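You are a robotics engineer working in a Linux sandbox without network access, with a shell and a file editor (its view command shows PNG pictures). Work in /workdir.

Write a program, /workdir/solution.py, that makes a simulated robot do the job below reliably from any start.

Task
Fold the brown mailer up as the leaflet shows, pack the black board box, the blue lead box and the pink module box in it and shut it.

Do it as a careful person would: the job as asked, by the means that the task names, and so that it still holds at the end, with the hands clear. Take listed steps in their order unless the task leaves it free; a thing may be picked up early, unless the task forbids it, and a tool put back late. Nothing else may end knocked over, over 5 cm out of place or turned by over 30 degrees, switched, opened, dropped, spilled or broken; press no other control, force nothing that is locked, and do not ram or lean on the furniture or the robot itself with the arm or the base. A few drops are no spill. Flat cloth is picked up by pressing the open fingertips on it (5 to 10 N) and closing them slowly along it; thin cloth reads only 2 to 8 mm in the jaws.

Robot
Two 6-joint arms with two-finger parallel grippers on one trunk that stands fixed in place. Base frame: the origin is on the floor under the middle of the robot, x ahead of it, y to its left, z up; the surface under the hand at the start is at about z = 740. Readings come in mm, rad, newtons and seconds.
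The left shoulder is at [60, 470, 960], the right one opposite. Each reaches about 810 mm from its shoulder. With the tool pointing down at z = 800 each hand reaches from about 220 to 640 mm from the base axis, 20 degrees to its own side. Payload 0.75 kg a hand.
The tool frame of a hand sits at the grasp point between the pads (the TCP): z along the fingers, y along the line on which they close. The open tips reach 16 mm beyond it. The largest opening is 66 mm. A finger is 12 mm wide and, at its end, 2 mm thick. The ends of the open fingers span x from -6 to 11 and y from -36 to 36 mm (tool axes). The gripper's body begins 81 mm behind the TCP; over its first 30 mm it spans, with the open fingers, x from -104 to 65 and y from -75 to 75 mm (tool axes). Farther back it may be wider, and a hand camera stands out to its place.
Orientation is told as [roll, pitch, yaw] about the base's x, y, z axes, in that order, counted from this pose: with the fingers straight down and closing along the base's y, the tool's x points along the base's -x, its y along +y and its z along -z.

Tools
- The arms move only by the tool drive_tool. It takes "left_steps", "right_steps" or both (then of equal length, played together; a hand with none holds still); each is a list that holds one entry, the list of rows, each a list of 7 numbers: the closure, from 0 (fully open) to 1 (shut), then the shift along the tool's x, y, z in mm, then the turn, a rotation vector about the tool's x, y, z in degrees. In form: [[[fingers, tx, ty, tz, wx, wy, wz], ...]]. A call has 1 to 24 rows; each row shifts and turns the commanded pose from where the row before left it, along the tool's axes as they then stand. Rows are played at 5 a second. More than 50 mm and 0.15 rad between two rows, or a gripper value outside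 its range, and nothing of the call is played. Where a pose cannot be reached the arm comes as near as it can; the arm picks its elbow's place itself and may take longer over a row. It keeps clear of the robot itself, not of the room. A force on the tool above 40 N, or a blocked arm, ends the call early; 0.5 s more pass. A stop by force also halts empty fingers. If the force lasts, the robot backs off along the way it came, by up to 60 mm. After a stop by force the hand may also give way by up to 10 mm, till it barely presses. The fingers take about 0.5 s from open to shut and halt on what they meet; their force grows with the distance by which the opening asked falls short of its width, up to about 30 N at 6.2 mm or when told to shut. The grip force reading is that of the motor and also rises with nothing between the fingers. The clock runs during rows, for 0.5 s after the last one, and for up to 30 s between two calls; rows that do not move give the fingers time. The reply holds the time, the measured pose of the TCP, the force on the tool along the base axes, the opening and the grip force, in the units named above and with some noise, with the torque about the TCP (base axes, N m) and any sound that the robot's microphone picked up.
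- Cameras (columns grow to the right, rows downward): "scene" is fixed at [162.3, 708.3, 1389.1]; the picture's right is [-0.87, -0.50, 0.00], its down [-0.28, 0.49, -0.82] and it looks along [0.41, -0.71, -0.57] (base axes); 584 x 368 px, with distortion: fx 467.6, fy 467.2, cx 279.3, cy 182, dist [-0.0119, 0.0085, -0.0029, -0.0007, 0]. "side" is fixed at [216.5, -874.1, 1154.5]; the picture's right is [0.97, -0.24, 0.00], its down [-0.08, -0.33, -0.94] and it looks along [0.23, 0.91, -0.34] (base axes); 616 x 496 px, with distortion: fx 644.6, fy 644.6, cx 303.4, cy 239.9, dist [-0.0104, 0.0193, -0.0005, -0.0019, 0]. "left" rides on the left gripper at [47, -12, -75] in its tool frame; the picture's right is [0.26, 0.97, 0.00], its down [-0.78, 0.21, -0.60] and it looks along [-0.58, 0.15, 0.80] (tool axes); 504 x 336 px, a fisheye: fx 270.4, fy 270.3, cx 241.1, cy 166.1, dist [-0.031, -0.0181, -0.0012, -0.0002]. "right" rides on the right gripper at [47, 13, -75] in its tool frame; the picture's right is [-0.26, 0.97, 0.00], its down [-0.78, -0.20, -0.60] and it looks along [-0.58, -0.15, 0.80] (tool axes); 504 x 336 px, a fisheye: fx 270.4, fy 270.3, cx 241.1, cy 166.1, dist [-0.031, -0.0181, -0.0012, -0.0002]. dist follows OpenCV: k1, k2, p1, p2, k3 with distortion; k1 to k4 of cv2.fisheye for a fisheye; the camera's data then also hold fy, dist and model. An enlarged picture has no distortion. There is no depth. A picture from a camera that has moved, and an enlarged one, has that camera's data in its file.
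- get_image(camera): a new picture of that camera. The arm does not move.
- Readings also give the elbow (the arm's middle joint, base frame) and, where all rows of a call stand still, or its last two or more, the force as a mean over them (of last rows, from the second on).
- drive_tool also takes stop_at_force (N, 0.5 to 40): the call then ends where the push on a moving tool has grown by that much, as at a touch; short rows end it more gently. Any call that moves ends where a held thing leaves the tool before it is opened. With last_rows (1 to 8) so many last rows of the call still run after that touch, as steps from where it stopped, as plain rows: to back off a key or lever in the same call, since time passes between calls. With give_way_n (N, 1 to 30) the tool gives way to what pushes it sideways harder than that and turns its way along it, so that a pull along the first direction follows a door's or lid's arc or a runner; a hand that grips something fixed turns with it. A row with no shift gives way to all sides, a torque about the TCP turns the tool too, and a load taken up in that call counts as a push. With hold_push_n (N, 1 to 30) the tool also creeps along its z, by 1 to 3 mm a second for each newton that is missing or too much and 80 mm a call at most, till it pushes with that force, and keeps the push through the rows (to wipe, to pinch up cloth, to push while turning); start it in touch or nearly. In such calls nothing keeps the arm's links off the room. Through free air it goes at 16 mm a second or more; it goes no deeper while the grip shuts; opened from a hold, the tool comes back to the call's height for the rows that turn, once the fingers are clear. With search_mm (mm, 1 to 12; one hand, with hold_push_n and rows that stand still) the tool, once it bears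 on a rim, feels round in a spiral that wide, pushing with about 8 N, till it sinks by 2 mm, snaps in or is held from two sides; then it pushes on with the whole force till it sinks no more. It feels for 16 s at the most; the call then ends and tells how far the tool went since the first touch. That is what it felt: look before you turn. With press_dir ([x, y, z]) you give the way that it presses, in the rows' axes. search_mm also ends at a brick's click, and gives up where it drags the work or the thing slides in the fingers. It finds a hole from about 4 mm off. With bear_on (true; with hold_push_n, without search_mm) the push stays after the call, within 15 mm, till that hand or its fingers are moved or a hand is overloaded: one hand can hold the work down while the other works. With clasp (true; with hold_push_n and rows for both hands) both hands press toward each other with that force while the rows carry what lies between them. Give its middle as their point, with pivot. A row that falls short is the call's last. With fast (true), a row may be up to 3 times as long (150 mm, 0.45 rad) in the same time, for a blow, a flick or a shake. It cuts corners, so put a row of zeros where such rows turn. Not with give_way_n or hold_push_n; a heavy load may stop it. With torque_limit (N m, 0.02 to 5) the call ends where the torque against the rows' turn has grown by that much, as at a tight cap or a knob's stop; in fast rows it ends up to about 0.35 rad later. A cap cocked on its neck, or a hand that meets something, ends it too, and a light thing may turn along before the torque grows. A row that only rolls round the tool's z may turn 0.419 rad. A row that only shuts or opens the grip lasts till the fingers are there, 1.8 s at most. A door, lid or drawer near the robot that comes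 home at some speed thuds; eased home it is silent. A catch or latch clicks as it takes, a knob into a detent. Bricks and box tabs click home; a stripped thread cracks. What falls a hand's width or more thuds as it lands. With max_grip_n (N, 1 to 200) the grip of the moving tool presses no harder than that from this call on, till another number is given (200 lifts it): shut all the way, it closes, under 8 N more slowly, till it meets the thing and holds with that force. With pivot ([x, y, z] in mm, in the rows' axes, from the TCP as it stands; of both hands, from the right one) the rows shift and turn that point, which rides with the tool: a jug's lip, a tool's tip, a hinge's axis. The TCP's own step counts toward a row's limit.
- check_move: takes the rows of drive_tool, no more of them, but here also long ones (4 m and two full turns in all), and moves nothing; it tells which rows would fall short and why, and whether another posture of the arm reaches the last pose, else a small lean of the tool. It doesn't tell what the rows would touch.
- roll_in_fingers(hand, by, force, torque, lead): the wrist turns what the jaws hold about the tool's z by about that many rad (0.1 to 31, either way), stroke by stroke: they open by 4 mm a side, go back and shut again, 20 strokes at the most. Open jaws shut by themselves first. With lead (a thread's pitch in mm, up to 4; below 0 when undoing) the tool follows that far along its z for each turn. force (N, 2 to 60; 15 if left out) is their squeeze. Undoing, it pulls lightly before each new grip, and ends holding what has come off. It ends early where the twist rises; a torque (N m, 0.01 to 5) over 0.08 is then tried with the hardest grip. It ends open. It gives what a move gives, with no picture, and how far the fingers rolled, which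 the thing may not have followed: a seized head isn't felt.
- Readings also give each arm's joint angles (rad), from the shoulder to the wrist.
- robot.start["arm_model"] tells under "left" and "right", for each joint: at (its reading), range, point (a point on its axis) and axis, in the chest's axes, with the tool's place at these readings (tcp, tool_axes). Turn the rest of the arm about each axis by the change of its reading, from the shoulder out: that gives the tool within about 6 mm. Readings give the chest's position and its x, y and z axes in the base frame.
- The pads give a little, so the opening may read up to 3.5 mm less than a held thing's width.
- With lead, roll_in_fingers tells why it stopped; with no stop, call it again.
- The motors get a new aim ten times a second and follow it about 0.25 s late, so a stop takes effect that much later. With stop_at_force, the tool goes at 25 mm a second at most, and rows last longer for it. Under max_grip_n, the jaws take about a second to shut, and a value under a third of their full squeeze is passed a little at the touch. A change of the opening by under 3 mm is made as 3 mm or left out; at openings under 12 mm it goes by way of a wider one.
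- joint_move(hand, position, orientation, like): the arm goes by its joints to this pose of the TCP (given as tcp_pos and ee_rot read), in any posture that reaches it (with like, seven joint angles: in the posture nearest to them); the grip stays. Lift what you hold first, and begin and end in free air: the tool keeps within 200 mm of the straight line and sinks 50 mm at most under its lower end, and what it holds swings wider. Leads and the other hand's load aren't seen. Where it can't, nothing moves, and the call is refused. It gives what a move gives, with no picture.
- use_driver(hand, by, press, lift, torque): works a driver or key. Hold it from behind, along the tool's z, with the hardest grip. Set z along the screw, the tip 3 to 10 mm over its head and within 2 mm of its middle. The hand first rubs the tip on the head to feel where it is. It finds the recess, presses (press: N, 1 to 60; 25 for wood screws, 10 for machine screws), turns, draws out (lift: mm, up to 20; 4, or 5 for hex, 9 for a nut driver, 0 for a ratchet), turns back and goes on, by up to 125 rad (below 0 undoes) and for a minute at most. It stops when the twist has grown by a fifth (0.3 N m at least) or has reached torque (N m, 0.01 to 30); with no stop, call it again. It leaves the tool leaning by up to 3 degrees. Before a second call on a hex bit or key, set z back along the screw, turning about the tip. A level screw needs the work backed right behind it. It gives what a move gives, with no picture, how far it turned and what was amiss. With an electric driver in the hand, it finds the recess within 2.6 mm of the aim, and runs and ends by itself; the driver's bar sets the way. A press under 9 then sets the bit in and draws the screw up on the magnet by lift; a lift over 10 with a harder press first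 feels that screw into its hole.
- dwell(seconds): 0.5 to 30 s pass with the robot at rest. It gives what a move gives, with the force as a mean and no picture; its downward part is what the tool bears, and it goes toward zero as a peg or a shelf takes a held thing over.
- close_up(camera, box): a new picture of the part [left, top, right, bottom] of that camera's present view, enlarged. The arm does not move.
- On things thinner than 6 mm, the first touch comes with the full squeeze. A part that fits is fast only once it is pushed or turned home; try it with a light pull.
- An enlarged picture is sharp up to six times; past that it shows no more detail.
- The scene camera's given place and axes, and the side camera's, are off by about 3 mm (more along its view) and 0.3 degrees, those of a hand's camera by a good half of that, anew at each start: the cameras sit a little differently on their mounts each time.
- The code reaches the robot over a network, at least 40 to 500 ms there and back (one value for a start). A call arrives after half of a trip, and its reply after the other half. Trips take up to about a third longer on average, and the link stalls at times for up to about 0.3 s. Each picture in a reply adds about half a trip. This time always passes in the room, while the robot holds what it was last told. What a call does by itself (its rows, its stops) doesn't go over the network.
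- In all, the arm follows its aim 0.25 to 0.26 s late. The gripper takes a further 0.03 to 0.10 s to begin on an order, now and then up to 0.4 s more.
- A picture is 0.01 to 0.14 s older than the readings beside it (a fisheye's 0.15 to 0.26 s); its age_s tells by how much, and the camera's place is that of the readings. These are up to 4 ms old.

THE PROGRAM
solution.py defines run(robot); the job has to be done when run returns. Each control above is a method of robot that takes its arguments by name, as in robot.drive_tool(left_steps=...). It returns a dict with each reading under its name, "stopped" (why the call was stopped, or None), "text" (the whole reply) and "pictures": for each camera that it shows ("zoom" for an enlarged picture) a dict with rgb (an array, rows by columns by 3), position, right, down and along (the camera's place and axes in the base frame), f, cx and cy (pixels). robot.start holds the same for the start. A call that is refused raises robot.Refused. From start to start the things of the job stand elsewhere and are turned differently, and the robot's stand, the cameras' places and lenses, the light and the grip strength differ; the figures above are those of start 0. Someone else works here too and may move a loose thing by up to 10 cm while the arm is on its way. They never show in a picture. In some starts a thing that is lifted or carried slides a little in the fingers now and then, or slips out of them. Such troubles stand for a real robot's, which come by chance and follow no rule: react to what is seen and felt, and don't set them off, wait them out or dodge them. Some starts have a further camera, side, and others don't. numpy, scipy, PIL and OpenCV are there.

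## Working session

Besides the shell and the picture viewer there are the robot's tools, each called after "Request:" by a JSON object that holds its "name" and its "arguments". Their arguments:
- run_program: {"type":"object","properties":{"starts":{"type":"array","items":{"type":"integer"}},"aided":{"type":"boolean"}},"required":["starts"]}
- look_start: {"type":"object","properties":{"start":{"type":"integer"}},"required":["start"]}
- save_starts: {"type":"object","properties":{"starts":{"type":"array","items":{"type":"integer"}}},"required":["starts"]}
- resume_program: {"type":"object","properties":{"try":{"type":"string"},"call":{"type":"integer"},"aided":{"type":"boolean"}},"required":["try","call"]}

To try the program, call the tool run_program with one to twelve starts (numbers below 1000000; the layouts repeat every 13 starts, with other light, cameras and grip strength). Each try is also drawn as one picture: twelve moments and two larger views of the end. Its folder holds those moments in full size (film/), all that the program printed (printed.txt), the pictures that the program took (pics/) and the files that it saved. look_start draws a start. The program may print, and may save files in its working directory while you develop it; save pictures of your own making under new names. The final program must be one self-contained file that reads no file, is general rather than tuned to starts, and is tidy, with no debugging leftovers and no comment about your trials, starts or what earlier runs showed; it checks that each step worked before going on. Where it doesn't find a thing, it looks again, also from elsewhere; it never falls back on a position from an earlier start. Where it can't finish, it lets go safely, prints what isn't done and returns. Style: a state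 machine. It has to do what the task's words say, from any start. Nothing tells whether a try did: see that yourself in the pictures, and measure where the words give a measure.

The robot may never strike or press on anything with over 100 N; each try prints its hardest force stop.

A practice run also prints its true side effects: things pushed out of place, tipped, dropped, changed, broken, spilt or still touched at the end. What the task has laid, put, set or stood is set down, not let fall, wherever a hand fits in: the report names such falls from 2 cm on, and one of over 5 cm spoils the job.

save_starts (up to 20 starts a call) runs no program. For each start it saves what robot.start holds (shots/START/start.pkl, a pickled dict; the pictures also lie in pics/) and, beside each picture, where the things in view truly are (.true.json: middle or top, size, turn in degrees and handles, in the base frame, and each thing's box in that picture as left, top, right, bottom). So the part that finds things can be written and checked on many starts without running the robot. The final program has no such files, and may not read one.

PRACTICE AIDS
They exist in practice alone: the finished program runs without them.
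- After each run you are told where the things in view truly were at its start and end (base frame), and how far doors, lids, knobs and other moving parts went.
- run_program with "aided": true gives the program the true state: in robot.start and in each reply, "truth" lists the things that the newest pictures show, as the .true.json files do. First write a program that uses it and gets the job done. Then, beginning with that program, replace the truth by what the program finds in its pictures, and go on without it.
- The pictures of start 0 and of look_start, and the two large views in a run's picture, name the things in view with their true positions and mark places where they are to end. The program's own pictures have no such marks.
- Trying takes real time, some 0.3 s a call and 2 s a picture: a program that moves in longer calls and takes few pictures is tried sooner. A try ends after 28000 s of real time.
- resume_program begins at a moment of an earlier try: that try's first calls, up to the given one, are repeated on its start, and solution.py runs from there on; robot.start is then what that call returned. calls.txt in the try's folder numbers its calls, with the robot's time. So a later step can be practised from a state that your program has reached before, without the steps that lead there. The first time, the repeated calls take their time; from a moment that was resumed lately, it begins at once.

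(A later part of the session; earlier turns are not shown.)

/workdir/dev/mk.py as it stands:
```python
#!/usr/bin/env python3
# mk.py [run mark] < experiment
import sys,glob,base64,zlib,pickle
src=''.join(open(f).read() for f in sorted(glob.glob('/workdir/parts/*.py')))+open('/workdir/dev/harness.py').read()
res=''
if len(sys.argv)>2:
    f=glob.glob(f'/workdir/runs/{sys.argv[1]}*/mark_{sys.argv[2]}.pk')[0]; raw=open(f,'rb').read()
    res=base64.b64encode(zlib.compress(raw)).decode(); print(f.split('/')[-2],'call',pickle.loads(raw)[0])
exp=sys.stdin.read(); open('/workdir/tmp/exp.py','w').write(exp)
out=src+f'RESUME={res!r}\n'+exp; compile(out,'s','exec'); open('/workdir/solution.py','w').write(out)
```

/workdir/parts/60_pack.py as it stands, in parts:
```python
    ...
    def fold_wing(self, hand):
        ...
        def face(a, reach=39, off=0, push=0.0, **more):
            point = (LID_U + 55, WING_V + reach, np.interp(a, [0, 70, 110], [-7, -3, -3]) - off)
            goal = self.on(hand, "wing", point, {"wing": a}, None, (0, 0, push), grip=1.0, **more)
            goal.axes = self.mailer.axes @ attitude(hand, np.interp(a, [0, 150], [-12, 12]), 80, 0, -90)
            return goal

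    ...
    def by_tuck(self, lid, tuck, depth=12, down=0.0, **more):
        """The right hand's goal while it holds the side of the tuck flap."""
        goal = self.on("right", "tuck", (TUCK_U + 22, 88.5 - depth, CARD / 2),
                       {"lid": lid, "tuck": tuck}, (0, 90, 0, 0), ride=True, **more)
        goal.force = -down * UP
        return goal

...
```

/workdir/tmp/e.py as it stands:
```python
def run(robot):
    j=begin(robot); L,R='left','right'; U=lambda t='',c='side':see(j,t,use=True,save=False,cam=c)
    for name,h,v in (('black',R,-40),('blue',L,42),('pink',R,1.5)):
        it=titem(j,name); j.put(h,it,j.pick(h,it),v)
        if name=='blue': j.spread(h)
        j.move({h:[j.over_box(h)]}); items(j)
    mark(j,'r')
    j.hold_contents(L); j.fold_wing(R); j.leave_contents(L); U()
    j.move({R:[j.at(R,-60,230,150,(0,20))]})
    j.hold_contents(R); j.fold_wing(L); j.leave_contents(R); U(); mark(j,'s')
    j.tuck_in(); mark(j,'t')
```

```bash
cd /workdir; sed -i 's/{"lid": lid, "tuck": tuck}, (0, 90, 0, 0)/{"lid": lid, "tuck": tuck}, (0, 90, 0, 180)/; s/\[-12, 12\]), 80, 0, -90)/[-12, 12]), 76, 0, -72)/' parts/60_pack.py; python3 dev/mk.py 046 q < tmp/e.py; python3 dev/dry.py -v | tail -19 | cut -c1-230
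```

```text
046_start5 call 292
run:8>hold_contents:1106 {'l': array([ 60.,  43.,  82., -24.,  30., -89.])}
run:8>fold_wing:1123 {'r': array([  13.,   50.,   83.,   80.,   81., -115.])}
run:8>fold_wing:1124 r-RW[18-27/28 10] {'r': array([  28.,   38.,  111.,  117.,   60., -134.])}
run:8>fold_wing:1128 {'r': array([  10.,   38.,  110.,   90.,   74., -130.])}
run:8>leave_contents:1109 {'l': array([ 38.,   7., 118.,  20.,  46.,  18.])}
run:9 {'r': array([ 26.,   3., 120.,  24.,  52.,   9.])}
run:10>hold_contents:1104 {'r': array([ 55.,  35.,  95., -17.,  23., -94.])}
run:10>hold_contents:1106 rBODY-RW[0-4/5 5] {'r': array([ 55.,  37.,  95., -19.,  21., -92.])}
run:10>fold_wing:1123 rBODY-RW[0-19/20 5] {'l': array([  20.,   49.,   86.,   84.,   75., -121.])}
run:10>fold_wing:1124 rBODY-RW[0-27/28 5] l-LW[18-27/28 10] {'l': array([  37.,   39.,  108.,  126.,   54., -143.])}
run:10>fold_wing:1128 rBODY-RW[0-9/10 5] {'l': array([  18.,   37.,  114.,   99.,   69., -139.])}
run:10>leave_contents:1109 rBODY-RW[0-3/42 5] {'r': array([ 27.,   5., 120.,  25.,  50.,  10.])}
run:11>tuck_in:1139 {'r': array([ 15.,  38., 102., 100.,  83.,  38.])}
run:11>tuck_in:1140 {'r': array([ 21.,  39.,  99., 105.,  78.,  39.])}
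run:11>tuck_in:1141 r-tuck[0-5/6 13] {'r': array([ 21.,  39.,  99., 105.,  78.,  39.])}
run:11>tuck_in:1143 r-tuck[0-24/25 13] r-RW[21-24/25 16] {'r': array([ 23.,  40., 108., 108.,  80., -81.])}
run:11>tuck_in:1145 r-tuck[0-14/15 13] r-RW[0-14/15 16] {'r': array([  26.,   47.,  116.,  113.,   84., -158.])}
run:11>tuck_in:1148 low 10 lim 1 r-tuck[0-6/7 13] r-RW[0-6/7 16] {'r': array([  26.,   50.,  115.,  114.,   85., -174.])}
dry ok
```

```bash
cd /workdir; sed -i 's/{"lid": lid, "tuck": tuck}, (0, 90, 0, 180)/{"lid": lid, "tuck": tuck}, (8, 90, 0, 180)/' parts/60_pack.py; python3 dev/mk.py 046 q < tmp/e.py; python3 dev/dry.py -v | tail -2 | cut -c1-230
```

```text
046_start5 call 292
run:11>tuck_in:1148 lim 4 r-tuck[0-6/7 13] r-RW[0-6/7 16] {'r': array([  27.,   45.,  118.,  113.,   76., -171.])}
dry ok
```

Request:
{"name": "resume_program", "arguments": {"try": "046_start5", "call": 292, "aided": true}}

```text
start 5: the program ran to its end; ended at 1040 s after 128 calls; force stops 0; side effects: sample mailer flap is still touched; picture: runs/047_start5/film.png
truly, at the start (base frame, mm): brown mailer middle [322.0, 14.0, 741.0], turned -84.0 degrees; black board box middle [491.0, -435.0, 749.0], turned 21.0 degrees; brown mailer inside top [326.0, 15.0, 743.0], turned -84.0 degrees; blue lead box middle [567.0, 263.0, 750.0], turned -77.0 degrees; pink module box middle [413.0, -306.0, 757.0], turned 126.0 degrees; brown mailer back wall middle [407.0, 23.0, 741.0], turned to -0.0 degrees (shut 90.0, open 0.0); brown mailer left outer wall middle [308.0, 146.0, 741.0], turned to -0.0 degrees (shut 90.0, open 0.0); brown mailer left back ear middle [393.0, 147.0, 741.0], turned to 0.0 degrees (shut 90.0, open 0.0); brown mailer right inner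 wall middle [342.0, -181.0, 741.0], turned to 0.0 degrees (shut 90.0, open 0.0); brown mailer right wall top middle [339.0, -150.0, 741.0], turned to 0.0 degrees (shut 90.0, open 0.0); brown mailer front wall middle [237.0, 6.0, 741.0], turned to 0.0 degrees (shut 90.0, open 0.0); brown mailer left wall top middle [305.0, 178.0, 741.0], turned to 0.0 degrees (shut 90.0, open 0.0); brown mailer right outer wall middle [335.0, -118.0, 741.0], turned to -0.0 degrees (shut 90.0, open 0.0); brown mailer left front ear middle [225.0, 130.0, 741.0], turned to -0.0 degrees (shut 90.0, open 0.0); brown mailer lid middle [490.0, 32.0, 741.0], turned to -0.0 degrees (shut 90.0, open 0.0); brown mailer right back ear middle [418.0, -101.0, 741.0], turned to 0.0 degrees (shut 90.0, open 0.0)
truly, at the end (base frame, mm): brown mailer middle [515.0, -20.0, 797.0], turned -88.0 degrees; black board box middle [503.0, -75.0, 781.0], turned 2.0 degrees; brown mailer inside top [514.0, -20.0, 801.0], turned -88.0 degrees; blue lead box middle [498.0, 35.0, 784.0], turned 2.0 degrees; pink module box middle [492.0, -20.0, 773.0], turned -178.0 degrees; brown mailer right lid wing middle [419.0, -115.0, 829.0], turned to 90.1 degrees (shut 90.0, open 0.0); brown mailer tuck flap middle [360.0, -26.0, 812.0], turned to 80.6 degrees (shut 90.0, open 0.0); brown mailer right wall top middle [461.0, -122.0, 806.0], turned to 92.4 degrees (shut 90.0, open 0.0); brown mailer left lid wing middle [412.0, 69.0, 829.0], turned to 89.8 degrees (shut 90.0, open 0.0); brown mailer left wall top middle [454.0, 78.0, 806.0], turned to 92.5 degrees (shut 90.0, open 0.0); brown mailer lid middle [412.0, -24.0, 850.0], turned to 20.4 degrees (shut 90.0, open 0.0); brown mailer left back ear middle [488.0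, 79.0, 832.0], turned to 89.5 degrees (shut 90.0, open 0.0); brown mailer left outer wall middle [482.0, 83.0, 801.0], turned to 89.5 degrees (shut 90.0, open 0.0); brown mailer left inner wall middle [482.0, 75.0, 801.0], turned to 86.8 degrees (shut 90.0, open 0.0); brown mailer right inner wall middle [489.0, -117.0, 802.0], turned to 86.9 degrees (shut 90.0, open 0.0); brown mailer right outer wall middle [490.0, -124.0, 802.0], turned to 89.5 degrees (shut 90.0, open 0.0)
truly, parts that move: brown mailer back wall turns from 90 (shut) to 0 (open) degrees: -0 at the start, -0 to 89.5 on the way, 89 at the end; brown mailer left outer wall turns from 90 (shut) to 0 (open) degrees: -0 at the start, -0 to 90.5 on the way, 89.5 at the end; brown mailer left back ear turns from 90 (shut) to 0 (open) degrees: 0 at the start, 0 to 90 on the way, 89.5 at the end; brown mailer right inner wall turns from 90 (shut) to 0 (open) degrees: 0 at the start, 0 to 109.8 on the way, 86.9 at the end; brown mailer right wall top turns from 90 (shut) to 0 (open) degrees: 0 at the start, 0 to 97.2 on the way, 92.4 at the end; brown mailer front wall turns from 90 (shut) to 0 (open) degrees: 0 at the start, 0 to 89.6 on the way, 89.6 at the end; brown mailer left wall top turns from 90 (shut) to 0 (open) degrees: 0 at the start, 0 to 98.9 on the way, 92.5 at the end; brown mailer right outer wall turns from 90 (shut) to 0 (open) degrees: -0 at the start, -0 to 90.4 on the way, 89.5 at the end
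LO=89 LR=91 lid=3 RBE=90 RFE=90 RI=87 RO=90 RR=92
T   (401.0, -24.0, 741.0, 2.0, 0) back=91 front=90 LBE=90 LFE=90 LI=87 LO=90 LR=93 RFE=90 RI=87 RO=90 RR=92
  items black [  3.6 -40.2  12. ] -1 t0 blue [175.9 281.   10. ] -79 t0 pink [  33.5 -331.4   17. ] -38 t0
   picked l [172.5 284.4   5.1] lag [-2.3 -2.6  0.1] F [ 0.8 -0.3 -0.5] gap 44.6
   put l [-0.6 42.1  8.6] lag [1.4 0.1 1.6] F [-2.9  5.5  6.4] gap 44.6
T 1 put (401.0, -24.0, 741.0, 2.0, 0) back=89 front=89 LBE=90 LFE=90 LI=87 LO=90 LR=93 lid=3 RFE=90 RI=87 RO=88 RR=92
T   (402.0, -23.0, 741.0, 2.0, 0) back=91 front=89 LBE=90 LFE=90 LI=87 LO=90 LR=93 RFE=90 RI=87 RO=90 RR=92
  items black [  5.2 -51.2  12. ] 2 t0 blue [ 2.8 51.9 13. ] -2 t0 pink [  32.4 -332.3   17. ] -38 t0
   picked r [  25.3 -328.2   17.9] lag [-2.4  0.5 -0.1] F [-0.9  0.1  1.2] gap 41.3
   put r [-1.3  0.1 20.7] lag [ 0.7 -1.4  0.7] F [-1.2 -2.6  2.6] gap 41.3
T 2 put (402.0, -23.0, 741.0, 2.0, 0) back=89 front=89 LFE=90 LI=87 LO=90 LR=93 lid=3 RFE=90 RI=87 RO=90 RR=92
T   (402.0, -23.0, 741.0, 2.0, 0) back=91 front=89 LFE=90 LI=87 LO=90 LR=93 RBE=90 RFE=90 RI=87 RO=90 RR=92
  items black [  5.1 -53.2  12. ] 3 t0 blue [ 3.9 53.9 13. ] -2 t0 pink [ 6.1  1.8 20. ] 0 t0
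MARK r 371
T 3 wing (402.0, -23.0, 741.0, 2.0, 0) back=89 front=90 LFE=90 LI=87 LO=90 LR=93 RBE=90 RI=87 RO=90 RR=92 RW=151
T   (402.0, -23.0, 741.0, 2.0, 0) back=90 front=91 LFE=90 LI=87 LO=90 LR=93 RBE=90 RFE=90 RI=87 RO=90 RR=92 RW=90
T 4 wing (402.0, -24.0, 741.0, 2.0, 0) back=89 front=90 LBE=90 LI=87 LO=89 LR=93 LW=150 RFE=90 RI=87 RO=90 RR=92
T   (404.0, -23.0, 741.0, 2.0, 0) back=88 front=89 LBE=90 LFE=90 LI=87 LO=90 LR=93 LW=90 RFE=90 RO=90 RR=92 RW=90
MARK s 406
   tuck r [ 54.  -76.1 192.8] lag [-3.8  0.4  1.3] F [ 1.9 -0.2  2.3] gap 1.9
T 5 gripped (404.0, -23.0, 741.0, 2.0, 0) back=89 front=89 LBE=90 LFE=90 LI=87 LO=90 LR=93 LW=90 lid=3 RBE=90 RO=90 RR=92 RW=90
   tuck r [ 13.6 -75.8 155.3] lag [-4.5  0.7 -4.9] F [2.3 1.6 0.5] gap 1.9
T 6 bent (420.0, -22.0, 741.0, 5.0, 0) back=91 front=89 LBE=90 LO=90 LR=93 LW=90 lid=22 RFE=90 RI=87 RO=90 RR=92 RW=90 tuck=86
   tuck r [-37.2 -76.4  98.9] lag [-4.7  0.1 -6.4] F [0.8 0.1 0.1] gap 1.9
T 7 55 (521.0, -18.0, 797.0, 3.0, 77) back=147 LBE=90 LI=87 LO=90 LR=92 LW=90 lid=17 RI=87 RO=90 RR=92 RW=90 tuck=75
   tuck r [-42.  -77.3  77.3] lag [-1.  -0.8 -4.2] F [ 0.2 -0.   0.1] gap 1.9
T 8 68 (515.0, -20.0, 797.0, 2.0, 81) back=149 LBE=90 LI=87 LO=90 LR=92 LW=90 lid=20 RI=87 RO=90 RR=92 RW=90 tuck=81
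MARK t 420
```

```bash
cd /workdir && ls && ls parts dev tmp | head -80 && wc -l parts/*.py && cat parts/10_geometry.py
```

```text
dev
parts
pics
runs
shots
solution.py
start0
tmp
dev:
base0.py
blank.py
clr.py
dry.py
harness.py
kin.py
last.sh
lib1.py
matplotlib_free.py
mk.py
mont.py
opt.py

parts:
10_geometry.py
20_vision.py
30_motion.py
40_job.py
50_walls.py
60_pack.py

tmp:
0070c00left.png
0070c01left.png
0070c02left.png
0070c03left.png
0070c04left.png
0070c05left.png
0070c06left.png
0070c07left.png
0070c08left.png
0070c09left.png
0070c10left.png
0070c11left.png
0070c12right.png
0070c13right.png
0070c14right.png
0070c15right.png
0070c16right.png
0070c17right.png
0070c18right.png
0070c19right.png
0070c20right.png
0070c21right.png
0070c22right.png
0070c23right.png
0074c00left.png
0074c01left.png
0074c02left.png
0074c03left.png
0074c04left.png
0074c05left.png
0074c06left.png
0074c07left.png
0074c08left.png
0074c09left.png
0074c10left.png
0074c11left.png
0074c12right.png
0074c13right.png
0074c14right.png
0074c15right.png
0074c16right.png
0074c17right.png
0074c18right.png
0074c19right.png
0074c20right.png
0074c21right.png
0074c22right.png
0074c23right.png
a.png
cal.py
e.py
e2.py
e_walls.py
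ears.py
exp.py
fitK.py
front.py
  249 parts/10_geometry.py
  212 parts/20_vision.py
  218 parts/30_motion.py
  132 parts/40_job.py
  235 parts/50_walls.py
  103 parts/60_pack.py
 1149 total
import re

import cv2
import numpy as np
from scipy.optimize import least_squares
from scipy.spatial.transform import Rotation

HANDS = ("left", "right")
SIGN = {"left": 1, "right": -1}
OTHER = {"left": "right", "right": "left"}
TABLE = 740.0
UP = np.array([0.0, 0.0, 1.0])
DOWNWARD = np.diag([-1.0, 1.0, -1.0])


# ---------------------------------------------------------------- geometry

def unit(v):
    v = np.asarray(v, float)
    return v / (np.linalg.norm(v, axis=-1, keepdims=True) + 1e-12)


def sind(a):
    return np.sin(np.radians(a))


def cosd(a):
    return np.cos(np.radians(a))


def wrap(a, period=360.0):
    return (a + period / 2) % period - period / 2


def from_rotvec(v):
    t = np.linalg.norm(v)
    if t < 1e-12:
        return np.eye(3)
    x, y, z = np.asarray(v) / t
    k = np.array([[0, -z, y], [z, 0, -x], [-y, x, 0]])
    return np.eye(3) + np.sin(t) * k + (1 - np.cos(t)) * k @ k


def to_rotvec(m):
    return Rotation.from_matrix(m).as_rotvec()


def turn(axis, degrees):
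    return from_rotvec(unit(axis) * np.radians(degrees))


def attitude(hand, yaw=0.0, lean=0.0, pitch=0.0, roll=0.0):
    """Tool axes, told for the left hand and mirrored for the right. From pointing down, roll
    spins the tool, pitch swings the fingers ahead, lean swings them inward, and yaw turns all
    that about the vertical."""
    s = SIGN[hand]
    return (turn(UP, s * yaw) @ turn([-s, 0, 0], lean) @ turn([0, -1, 0], pitch)
            @ turn(UP, s * roll) @ DOWNWARD)


class Kinematics:
    """The six turning joints of one arm, from robot.start["arm_model"]."""

    JOINTS = [0, 1, 3, 4, 5, 6]

    def __init__(self, start, hand):
        model = start["arm_model"][hand]
        chest = np.array([0.0, 0.0, round(start["chest position"][2])])
        self.home = np.array(model["at"])[self.JOINTS]
        self.limits = np.array(model["range"])[self.JOINTS]
        self.points = np.array(model["point"])[self.JOINTS] + chest
        self.axes = unit(np.array(model["axis"])[self.JOINTS])
        self.tcp = np.array(model["tcp"]) + chest
        self.tool = Rotation.from_matrix(np.array(model["tool_axes"]).T).as_matrix()

    def chain(self, q):
        """TCP, tool axes, and each joint's point and axis."""
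        rot, shift, points, axes = np.eye(3), np.zeros(3), [], []
        for point, axis, angle in zip(self.points, self.axes, q - self.home):
            points.append(rot @ point + shift)
            axes.append(rot @ axis)
            step = from_rotvec(axis * angle)
            shift = shift + rot @ (point - step @ point)
            rot = rot @ step
        return rot @ self.tcp + shift, rot @ self.tool, np.array(points), np.array(axes)

    def forward(self, q):
        return self.chain(q)[:2]

    def inverse(self, p, rot, q):
        """The joint angles nearest to q for a pose, and the miss in mm."""
        q = np.array(q, float)
        for _ in range(40):
            here, axes_now, points, axes = self.chain(q)
            miss = np.r_[p - here, 200 * to_rotvec(rot @ axes_now.T)]
            if np.abs(miss).max() < 0.02:
                break
            jac = np.vstack([np.cross(axes, here - points).T, 200 * axes.T])
            step = np.linalg.solve(jac.T @ jac + 4 * np.eye(6), jac.T @ miss)
            step *= min(1.0, 0.4 / (np.abs(step).max() + 1e-12))
            q = np.clip(q + step, self.limits[:, 0] + 0.03, self.limits[:, 1] - 0.03)
        return q, float(np.linalg.norm(miss))


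# ---------------------------------------------------------------- the mailer
# Its frame lies on the table under the middle of the floor panel: u toward the
# lid, v to the left, z up. Panels are given as they lie in the flat blank.

CARD = 3.0
WALL_U, WALL_V, WALL_H = 56.5, 103.2, 58.0
EAR_V, RIM_V, INNER_V, EDGE_V = 100.0, 161.4, 168.0, 225.0
LID_U, TUCK_U, WING_V = 114.5, 224.5, 91.5


def mirrored(half):
    return half + [(u, -v) for u, v in half[::-1] if v]


def make_panels():
    """name: (parent, a point of the crease, its axis, outline)."""
    panels = {
        "floor": (None, None, None, mirrored([(-WALL_U, WALL_V), (WALL_U, WALL_V)])),
        "front": ("floor", (-WALL_U, 0), (0, 1), mirrored(
            [(-104, 0), (-107, 7.4), (-114.5, 10.5), (-114.5, 100.5), (-WALL_U, 100.5)])),
        "back": ("floor", (WALL_U, 0), (0, -1), mirrored([(WALL_U, 100.5), (LID_U, 100.5)])),
        "lid": ("back", (LID_U, 0), (0, -1), mirrored([(LID_U, 93), (225.5, 93)])),
        "tuck": ("lid", (TUCK_U, 0), (0, -1), mirrored(
            [(TUCK_U, 88.5), (255, 88.5), (263, 87), (270.5, 82), (275.5, 75), (277, 66)])),
    }
    ear = [(59.5, EAR_V), (59.5, 149), (64, 153), (97, 153), (111, 128), (112.5, EAR_V)]
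    wing = [(116, WING_V), (116, 95), (122, 108), (132, 120), (146, 132), (162, 141),
            (201, 141), (218.5, WING_V)]
    for side, s in SIGN.items():
        for name, parent, crease, outline in (
                ("front ear", "front", EAR_V, [(-u, v) for u, v in ear]),
                ("back ear", "back", EAR_V, ear),
                ("wing", "lid", WING_V, wing),
                ("outer", "floor", WALL_V,
                 [(-57.5, WALL_V), (-57.5, RIM_V + 1), (57.5, RIM_V + 1), (57.5, WALL_V)]),
                ("rim", side + " outer", RIM_V,
                 [(-54, RIM_V), (-54, INNER_V), (54, INNER_V), (54, RIM_V)]),
                ("inner", side + " rim", INNER_V,
                 [(-54, INNER_V), (-51.5, EDGE_V), (-40, EDGE_V), (-38, 228), (-21, 228),
                  (-19, EDGE_V), (19, EDGE_V), (21, 228), (38, 228), (40, EDGE_V),
                  (51.5, EDGE_V), (54, INNER_V)])):
            panels[f"{side} {name}"] = (
                parent, (0, s * crease), (s, 0), [(u, s * v) for u, v in outline])
    return panels


PANELS = make_panels()
CREASES = [name for name in PANELS if name != "floor"]


def sided(hand, name):
    """The full name of a panel, on that hand's side where there are two."""
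    return name if name in PANELS else f"{hand} {name}"


def border_samples(outline, step=5.0):
    """Points along an outline and the outward normals there."""
    poly = np.array(outline, float)
    nxt = np.roll(poly, -1, 0)
    sense = np.sign((poly[:, 0] * nxt[:, 1] - poly[:, 1] * nxt[:, 0]).sum())
    points, normals = [], []
    for a, b in zip(poly, nxt):
        length = np.linalg.norm(b - a)
        if length < 8:
            continue
        t = (b - a) / length
        n = max(1, int((length - 3) // step))
        for d in (np.arange(n) + 0.5) / n * (length - 3) + 1.5:
            points.append([*(a + t * d), CARD / 2])
            normals.append([sense * t[1], -sense * t[0], 0])
    return np.array(points), np.array(normals)


def dense_outline(outline, step=12.0):
    poly = np.array(outline, float)
    pieces = [np.linspace(a, b, int(np.linalg.norm(b - a) // step) + 1, endpoint=False)
              for a, b in zip(poly, np.roll(poly, -1, 0))]
    flat = np.vstack(pieces)
    return np.c_[flat, np.full(len(flat), CARD / 2)]


BORDERS = {name: border_samples(panel[3]) for name, panel in PANELS.items()}
OUTLINES = {name: dense_outline(panel[3]) for name, panel in PANELS.items()}


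class Mailer:
    """Where the mailer lies and how far each crease is folded, in mm and degrees."""

    def __init__(self, x, y, heading, angles=None, z=TABLE):
        self.x, self.y, self.z, self.heading = x, y, z, heading
        self.angles = dict(angles or dict.fromkeys(CREASES, 0.0))

    @property
    def origin(self):
        return np.array([self.x, self.y, self.z])

    @property
    def axes(self):
        return turn(UP, self.heading)

    def to_base(self, p):
        return self.origin + np.asarray(p, float) @ self.axes.T

    def to_local(self, p):
        return (np.asarray(p, float) - self.origin) @ self.axes

    def changed(self, keys=(), steps=()):
        """A copy with steps added to its place or to its creases."""
        other = Mailer(self.x, self.y, self.heading, self.angles, self.z)
        for key, step in zip(keys, steps):
            if key in other.angles:
                other.angles[key] += step
            else:
                setattr(other, key, getattr(other, key) + step)
        return other

    def supposing(self, angles):
        other = self.changed()
        other.angles.update(angles)
        return other

    def frames(self):
        """For each panel the rotation and shift that take blank points to the base frame."""
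        frames = {"floor": (self.axes, self.origin)}
        for name in CREASES:
            parent, point, axis, _ = PANELS[name]
            rot, shift = frames[parent]
            fold = turn([*axis, 0], self.angles[name])
            point = np.array([*point, CARD / 2])
            frames[name] = (rot @ fold, shift + rot @ (point - fold @ point))
        return frames


# ---------------------------------------------------------------- the boxes to pack

SIZES = {"black": (74.0, 50.0, 19.0), "blue": (80.0, 46.0, 21.0), "pink": (56.0, 42.0, 34.0)}


class Item:
    """A box that lies flat; heading is that of its long side."""

    def __init__(self, name, x, y, heading, size=None, floor=TABLE):
        self.name, self.heading, self.size = name, heading, size or SIZES[name]
        self.centre = np.array([x, y, floor + self.size[2] / 2])
        self.grip_height = max(5.0, self.size[2] - 16)
```

```bash
cd /workdir && cat parts/30_motion.py parts/40_job.py
```

```text
# ---------------------------------------------------------------- arms

TIP = 16.0      # from the TCP to the fingertips
WRIST = 216.0   # from the fingertips back to the wrist
REACH = 604.0   # from the shoulder to the wrist, at the most
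JAW = 33.0      # from the TCP to one open finger


class Trouble(Exception):
    """A step did not go as meant."""


class Goal:
    """A waypoint of the fingertips, in the base frame. What is left out stays as it is.

    finger picks a point beside the middle, force is what the tips are to push with,
    pace is the mm per row and rows the least number of rows."""

    def __init__(self, point=None, axes=None, shift=(0, 0, 0), grip=None, force=None,
                 finger=0.0, pace=30.0, rows=1):
        self.point, self.axes, self.shift, self.finger = point, axes, shift, finger
        self.grip, self.force, self.pace, self.rows = grip, force, pace, rows


class Arm:
    """One soft arm: its joints as read, as aimed at, and the pose that is commanded."""

    STIFFNESS = np.array([43.0, 265.0, 227.0, 10.0, 37.0, 10.4])    # N m per rad
    DEAD_BAND = np.radians([0.1, 0.08, 0.1, 0.25, 0.2, 0.5])

    def __init__(self, start, hand):
        self.kin = Kinematics(start, hand)
        self.q = self.kin.home
        self.offsets, self.sense, self.grip = np.zeros(6), np.zeros(6), 0.0
        self.let_be()

    def let_be(self):
        """Take the place where the arm stands as its aim and command."""
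        self.aim, self.command = self.q, self.kin.forward(self.q)
        self.force, self.trim = np.zeros(3), np.zeros(6)

    def pose(self, q=None):
        """The true fingertip point and tool axes."""
        tcp, axes = self.kin.forward((self.q if q is None else q) + self.offsets)
        return tcp + TIP * axes[:, 2], axes

    def lag(self):
        return self.pose()[0] - self.pose(self.aim)[0]

    def solve(self, tip, axes, q):
        q, miss = self.kin.inverse(tip - TIP * axes[:, 2], axes, q + self.offsets)
        return q - self.offsets, miss

    def spare_reach(self, tip, axes):
        """By how many mm the wrist stays inside its reach at this pose."""
        wrist = tip - WRIST * axes[:, 2]
        return REACH - np.linalg.norm(wrist - self.kin.chain(self.q)[2][1])

    def plan(self, goals):
        """Joint angles, grip and force, row by row."""
        steps = [(self.aim, self.grip, self.force)]
        for goal in goals:
            steps += self.leg(goal, *steps[-1])
        return steps[1:]

    def leg(self, goal, q, grip, force):
        """The rows to one goal; the wrist spins the long way round if its stop is in the way."""
        tip, axes = self.pose(q)
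        start = tip + goal.finger * axes[:, 1]
        way = (start if goal.point is None else goal.point) + goal.shift - start
        change = np.eye(3) if goal.axes is None else axes.T @ goal.axes
        tilt = unit(np.cross(UP, change[:, 2])) * np.arccos(np.clip(change[2, 2], -1, 1))
        spin = to_rotvec(from_rotvec(-tilt) @ change)[2]
        gain = np.zeros(3) if goal.force is None else goal.force - force
        grip = grip if goal.grip is None else goal.grip
        for spin in (spin, spin - np.copysign(2 * np.pi, spin)):
            count = int(np.ceil(max(goal.rows, np.linalg.norm(way) / goal.pace,
                                    np.linalg.norm([*tilt, spin]) / 0.105)))
            steps, joints = [], q
            for part in np.arange(1, count + 1) / count:
                now = axes @ from_rotvec(tilt * part) @ from_rotvec(spin * part * UP)
                joints, miss = self.solve(start + way * part - goal.finger * now[:, 1], now, joints)
                steps.append((joints, grip, force + gain * part))
            if miss < 6:
                return steps
        raise Trouble(f"the place {np.round(start + way)} is out of reach")

    def lead(self, q, force):
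        """How far the joints must be commanded ahead to beat friction and to push."""
        tcp, axes, points, joints = self.kin.chain(q + self.offsets)
        torque = np.cross(joints, tcp + TIP * axes[:, 2] - points) @ force / 1000
        shoulder = np.interp(np.hypot(*(tcp - points[1])[:2]), [330, 600], [0.5, 1.3])
        friction = np.where(self.sense > 0, [0.3, 0.45, 0.35, 0.2, 0.15, 0.2],
                            [0.3, shoulder, 0.4, 0.2, 0.15, 0.2])
        return torque / self.STIFFNESS + np.radians(friction) * self.sense + self.trim

    def row(self, q, grip, force):
        self.sense = np.clip(self.sense + (q - self.aim) / np.radians(0.1), -1, 1)
        self.aim, self.grip, self.force = q, grip, force
        (tcp, axes), (new_tcp, new_axes) = self.command, self.kin.forward(q + self.lead(q, force))
        shift, swing = axes.T @ (new_tcp - tcp), to_rotvec(axes.T @ new_axes)
        scale = 1 / max(1, np.linalg.norm(shift) / 49.5, np.linalg.norm(swing) / 0.149)
        self.command = (tcp + axes @ shift * scale, axes @ from_rotvec(swing * scale))
        return [float(grip), *(shift * scale).tolist(), *np.degrees(swing * scale).tolist()]

    def correct(self):
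        """Lead on the joints that stick short of their aim."""
        miss = self.aim - self.q
        off = np.abs(miss) > self.DEAD_BAND
        onward = np.sign(miss) == np.sign(self.sense)
        self.trim = np.where(off, (self.trim + 0.8 * miss) * onward, self.trim)
        self.sense = np.where(off, np.sign(miss), self.sense)
        return [(self.aim, self.grip, self.force)]


class Body:
    """Both arms, moved along waypoints."""

    def __init__(self, robot):
        self.robot, self.reply, self.clicks = robot, robot.start, 0
        self.arms = {hand: Arm(robot.start, hand) for hand in HANDS}

    def move(self, ways, settle=False, **options):
        """ways gives a list of goals for each hand that is to move; they run together."""
        plans = {hand: self.arms[hand].plan(goals) for hand, goals in ways.items()}
        for hand in ways:
            self.arms[hand].trim = np.zeros(6)
        self.play(plans, **options)
        for _ in range(3 if settle else 0):
            lagging = [hand for hand in ways if np.linalg.norm(self.arms[hand].lag()) > 1.2]
            if lagging:
                self.play({hand: self.arms[hand].correct() for hand in lagging})

    def play(self, plans, carrying=False, **options):
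        """Send the rows. Card that slips from between the fingers ends a call; unless
        something is being carried, the rest of the rows follow."""
        first, length = 0, max(map(len, plans.values()))
        while first < length:
            indices = range(first, min(first + 24, length))
            steps = {hand + "_steps": [[self.arms[hand].row(*plan[min(i, len(plan) - 1)])
                                        for i in indices]] for hand, plan in plans.items()}
            self.reply = self.robot.drive_tool(**steps, **options)
            for hand, arm in self.arms.items():
                arm.q = np.array(self.reply[hand + "_joint angles"])[Kinematics.JOINTS]
            self.clicks += self.reply["text"].count("click")
            stopped = self.reply["stopped"]
            if stopped or "out of reach" in self.reply["text"]:
                for hand in plans:
                    self.arms[hand].let_be()
                slip = re.search(r"row (\d+).*left the tool", stopped or "")
                if carrying or not slip:
                    raise Trouble(f"the arm was stopped: {stopped or 'out of reach'}")
                first += max(1, int(slip[1]))
            else:
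                first += 24

    def gap(self, hand):
        return self.reply[hand + "_finger_gap"]


# ---------------------------------------------------------------- cameras

class Eyes:
    """Takes pictures and knows how far each camera sits from its given place."""

    PLACE = ("x", "y", "heading")

    def __init__(self, robot, arms):
        self.robot, self.arms = robot, arms
        self.fixed = [name for name in ("scene", "side") if name in robot.start["pictures"]]
        self.nudges = {name: np.zeros(6) for name in [*HANDS, *self.fixed]}
        self.white = {}

    def shoot(self, name):
        view = dict(self.robot.get_image(camera=name)["pictures"][name], name=name)
        if name in HANDS:
            view["q"] = self.arms[name].q
        return view

    def learn_colours(self, views):
        for name in {view["name"] for view in views}:
            found = [table_colour(view) for view in views if view["name"] == name]
            found = [colour for colour in found if colour is not None]
            self.white[name] = np.median(found, 0) if found else np.full(3, 180.0)
        for view in views:
            view["colours"] = balanced(view, self.white[view["name"]])

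    def placed(self, view):
        """A picture with its camera's true place."""
        cam = nudged_camera(view, self.nudges[view["name"]])
        if view["name"] not in HANDS:
            return cam
        arm = self.arms[view["name"]]
        tcp, axes = arm.kin.forward(view["q"])
        true_tcp, true_axes = arm.kin.forward(view["q"] + arm.offsets)
        rot = true_axes @ axes.T
        return moved_camera(cam, rot, true_tcp - rot @ tcp)

    def look(self, *names):
        views = [self.shoot(name) for name in names]
        return [self.placed(dict(view, colours=balanced(view, self.white[view["name"]])))
                for view in views]

    def calibrate(self, views, mailer):
        """Fit the blank's place, the joints' offsets and the cameras' mounts to the pictures."""
        def model(x):
            blocks = x[3:].reshape(-1, 6)
            for hand, block in zip(HANDS, blocks):
                self.arms[hand].offsets = np.radians(block)
            self.nudges = dict(zip(self.nudges, blocks[2:]))
            return [self.placed(view) for view in views], mailer.changed(self.PLACE, x)

        spreads = ([15, 15, 4] + [1.5, 0.5, 0.6, 3, 0.7, 3] * 2 + ([1.7] * 3 + [0.18] * 3) * 2
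                   + [3, 3, 6, 0.3, 0.3, 0.3] * len(self.fixed))
        x, _, agree = fit_contours(model, spreads, [40, 40, 30, 20, 12, 6, 4, 3])
        return model(x)[1], agree


# ---------------------------------------------------------------- the job

HOLD = 19.0         # N asked of a hand that pins the mailer
LIGHT_HOLD = 14.0
SETTING_TIME = 15   # s for which a crease is kept overbent, so that it springs back less
MIDDLE_U = 4.0      # the middle of the room that the tuck flap leaves
GRIP_OFFSET = 6.0   # a box is held this far off its middle, to keep the hand from the lid
LIFT_STEPS = np.r_[6.5:20:0.75, 20:40:1.25]


class Job:
    def __init__(self, robot):
        self.body = Body(robot)
        self.arms, self.move = self.body.arms, self.body.move
        self.eyes = Eyes(robot, self.arms)
        self.mailer = None

    def at(self, hand, u, v, z, pose=None, push=None, finger=0.0, **more):
        """A goal in the mailer's frame, told for the left hand and mirrored for the right."""
        s, m = SIGN[hand], self.mailer
        if pose is not None:
            more["axes"] = m.axes @ attitude(hand, *pose)
        if push is not None:
            more["force"] = m.axes @ (np.array(push, float) * [1, s, 1])
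        return Goal(m.to_base([u, s * v, z]), finger=s * finger, **more)

    def on(self, hand, panel, point, angles, pose=None, push=None, ride=False, **more):
        """A goal at a point of a panel, told in the flat blank, for the creases at these angles.
        The push turns with the panel; the pose does so with ride."""
        s = SIGN[hand]
        folded = self.mailer.supposing({sided(hand, name): a for name, a in angles.items()})
        rot, shift = folded.frames()[sided(hand, panel)]
        goal = self.at(hand, 0, 0, 0, pose, **more)
        goal.point = rot @ (np.array(point, float) * [1, s, 1]) + shift
        if ride:
            goal.axes = rot @ attitude(hand, *pose)
        if push is not None:
            goal.force = rot @ (np.array(push, float) * [1, s, 1])
        return goal

    def place_of(self, hand, finger=0.0):
        """Where the fingertips are, in the terms of at()."""
        tip, axes = self.arms[hand].pose()
        return self.mailer.to_local(tip + SIGN[hand] * finger * axes[:, 1]) * [1, SIGN[hand], 1]

    def hold(self, hand, u, v, pose, back=0, down=HOLD):
        """Pin the mailer to the table with the shut fingertips."""
        self.move({hand: [self.at(hand, u - back, v, 75, pose, grip=1.0),
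                          self.at(hand, u - back, v, 20), self.at(hand, u, v, 16)]}, settle=True)
        self.move({hand: [self.at(hand, u, v, 4, pace=6),
                          Goal(force=-down * UP, rows=2)]})

    def let_go(self, *hands, height=70):
        self.move({hand: [Goal(force=np.zeros(3), rows=2), Goal(shift=8 * UP, pace=4),
                          Goal(shift=(height - 8) * UP)] for hand in hands})

    def reach_in(self, hand, u, v, pose, back=10, down=HOLD):
        """Pin the floor between the standing walls, with the hand's slim side to the lid."""
        self.move({hand: [self.at(hand, -60, 210, 130, (0, 15, 10, 190), grip=1.0),
                          self.at(hand, u - back - 10, v + 20, 125, pose)]})
        self.hold(hand, u, v, pose, back, down)

    def reach_out(self, hand):
        v = self.place_of(hand)[1]
        self.move({hand: [Goal(force=np.zeros(3), rows=2), Goal(shift=10 * UP, pace=5),
                          self.at(hand, -5, v, 30), self.at(hand, -20, v + 10, 125),
                          self.at(hand, -60, 210, 140), self.at(hand, -60, 210, 140, (0, 10, 0, 60))]})

    def wait(self, seconds):
        for left in range(seconds, 0, -30):
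            self.body.robot.dwell(seconds=min(left, 30))

    def brace(self, hand, push, rows=4, down=HOLD):
        """The goal for the holding hand that answers this push of the working hand."""
        force = self.mailer.axes @ (np.array(push, float) * [1, SIGN[hand], 1])
        return {OTHER[hand]: [Goal(force=-down * UP - force, rows=rows)]}

    def meet_edge(self, hand, u, v, push):
        """Push the outer finger along the table against the edge of a flat flap, firmly enough
        to lift that edge by friction. Gives the height at which the fingertip reads there."""
        def at(v, z, **more):
            return self.at(hand, u, v, z, finger=JAW, **more)

        self.move({hand: [at(v + 10, 70, pose=(0, 8), grip=0.0), at(v + 10, 13)]}, settle=True)
        self.move({hand: [at(v + 10, -3, pace=5, push=(0, 0, -2)), Goal(rows=2)]})
        level = self.place_of(hand, JAW)[2]
        self.move({hand: [at(v, level - 1, push=(0, -push, -2.5), rows=7), Goal(rows=3)],
                   **self.brace(hand, (0, -0.85 * push, 0), rows=8)})
        say(self,hand,f'met {level:.1f}',JAW)
        self.move({hand: [at(v, level + rise, push=(0, -push, 0), rows=6) for rise in (1, 3, 5)]})
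        return level

    def slide(self, x, y, heading, v=195):
        """Draw the mailer over the table with a fingertip of each hand on a side flap."""
        pose, start = (0, 20), self.mailer
        self.move({hand: [self.at(hand, 0, v, 75, pose, grip=1.0), self.at(hand, 0, v, 14)]
                   for hand in HANDS}, settle=True)
        self.move({hand: [self.at(hand, 0, v, 4, pace=5), Goal(force=-5 * UP, rows=2)]
                   for hand in HANDS})
        ways = {hand: [] for hand in HANDS}
        last = {hand: self.at(hand, 0, v, 4).point for hand in HANDS}
        for part in np.linspace(0, 1, 7)[1:]:
            steps = part * np.array([x - start.x, y - start.y, heading - start.heading])
            self.mailer = start.changed(Eyes.PLACE, steps)
            for hand in HANDS:
                goal = self.at(hand, 0, v, 4, pose, pace=10)
                goal.force, last[hand] = unit(goal.point - last[hand]) - 5 * UP, goal.point
                ways[hand].append(goal)
        self.move(ways)
        self.let_go(*HANDS)

    def survey(self):
        """Find the blank, and learn from it where the hands and cameras truly are."""
        views = [self.eyes.shoot(name) for name in self.eyes.nudges]
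        self.eyes.learn_colours(views)
        blank, score = find_blank(views)
        x, y = np.clip([blank.x, blank.y], [330, -70], [380, 30])
        views = []
        for dx, dy, z, *pose in ((-30, 150, 160, 30, 30, -15), (0, 140, 120, 0, 20, 0),
                                 (-40, 150, 170, -25, 0, -8), (20, 150, 110, -55, 0, 15),
                                 (50, 190, 140, -85, 0, 0)):
            self.move({hand: [Goal(np.array([x + dx, y + s * dy, TABLE + z]),
                                   attitude(hand, *pose), grip=1.0), Goal(rows=2)]
                       for hand, s in SIGN.items()})
            views += [self.eyes.shoot(hand) for hand in HANDS]
        views += [self.eyes.shoot(name) for name in self.eyes.fixed]
        self.eyes.learn_colours(views)
        blank, score = find_blank(views)
        self.mailer, agree = self.eyes.calibrate(views, blank)
        print(score, agree, [np.degrees(a.offsets) for a in self.arms.values()])
```

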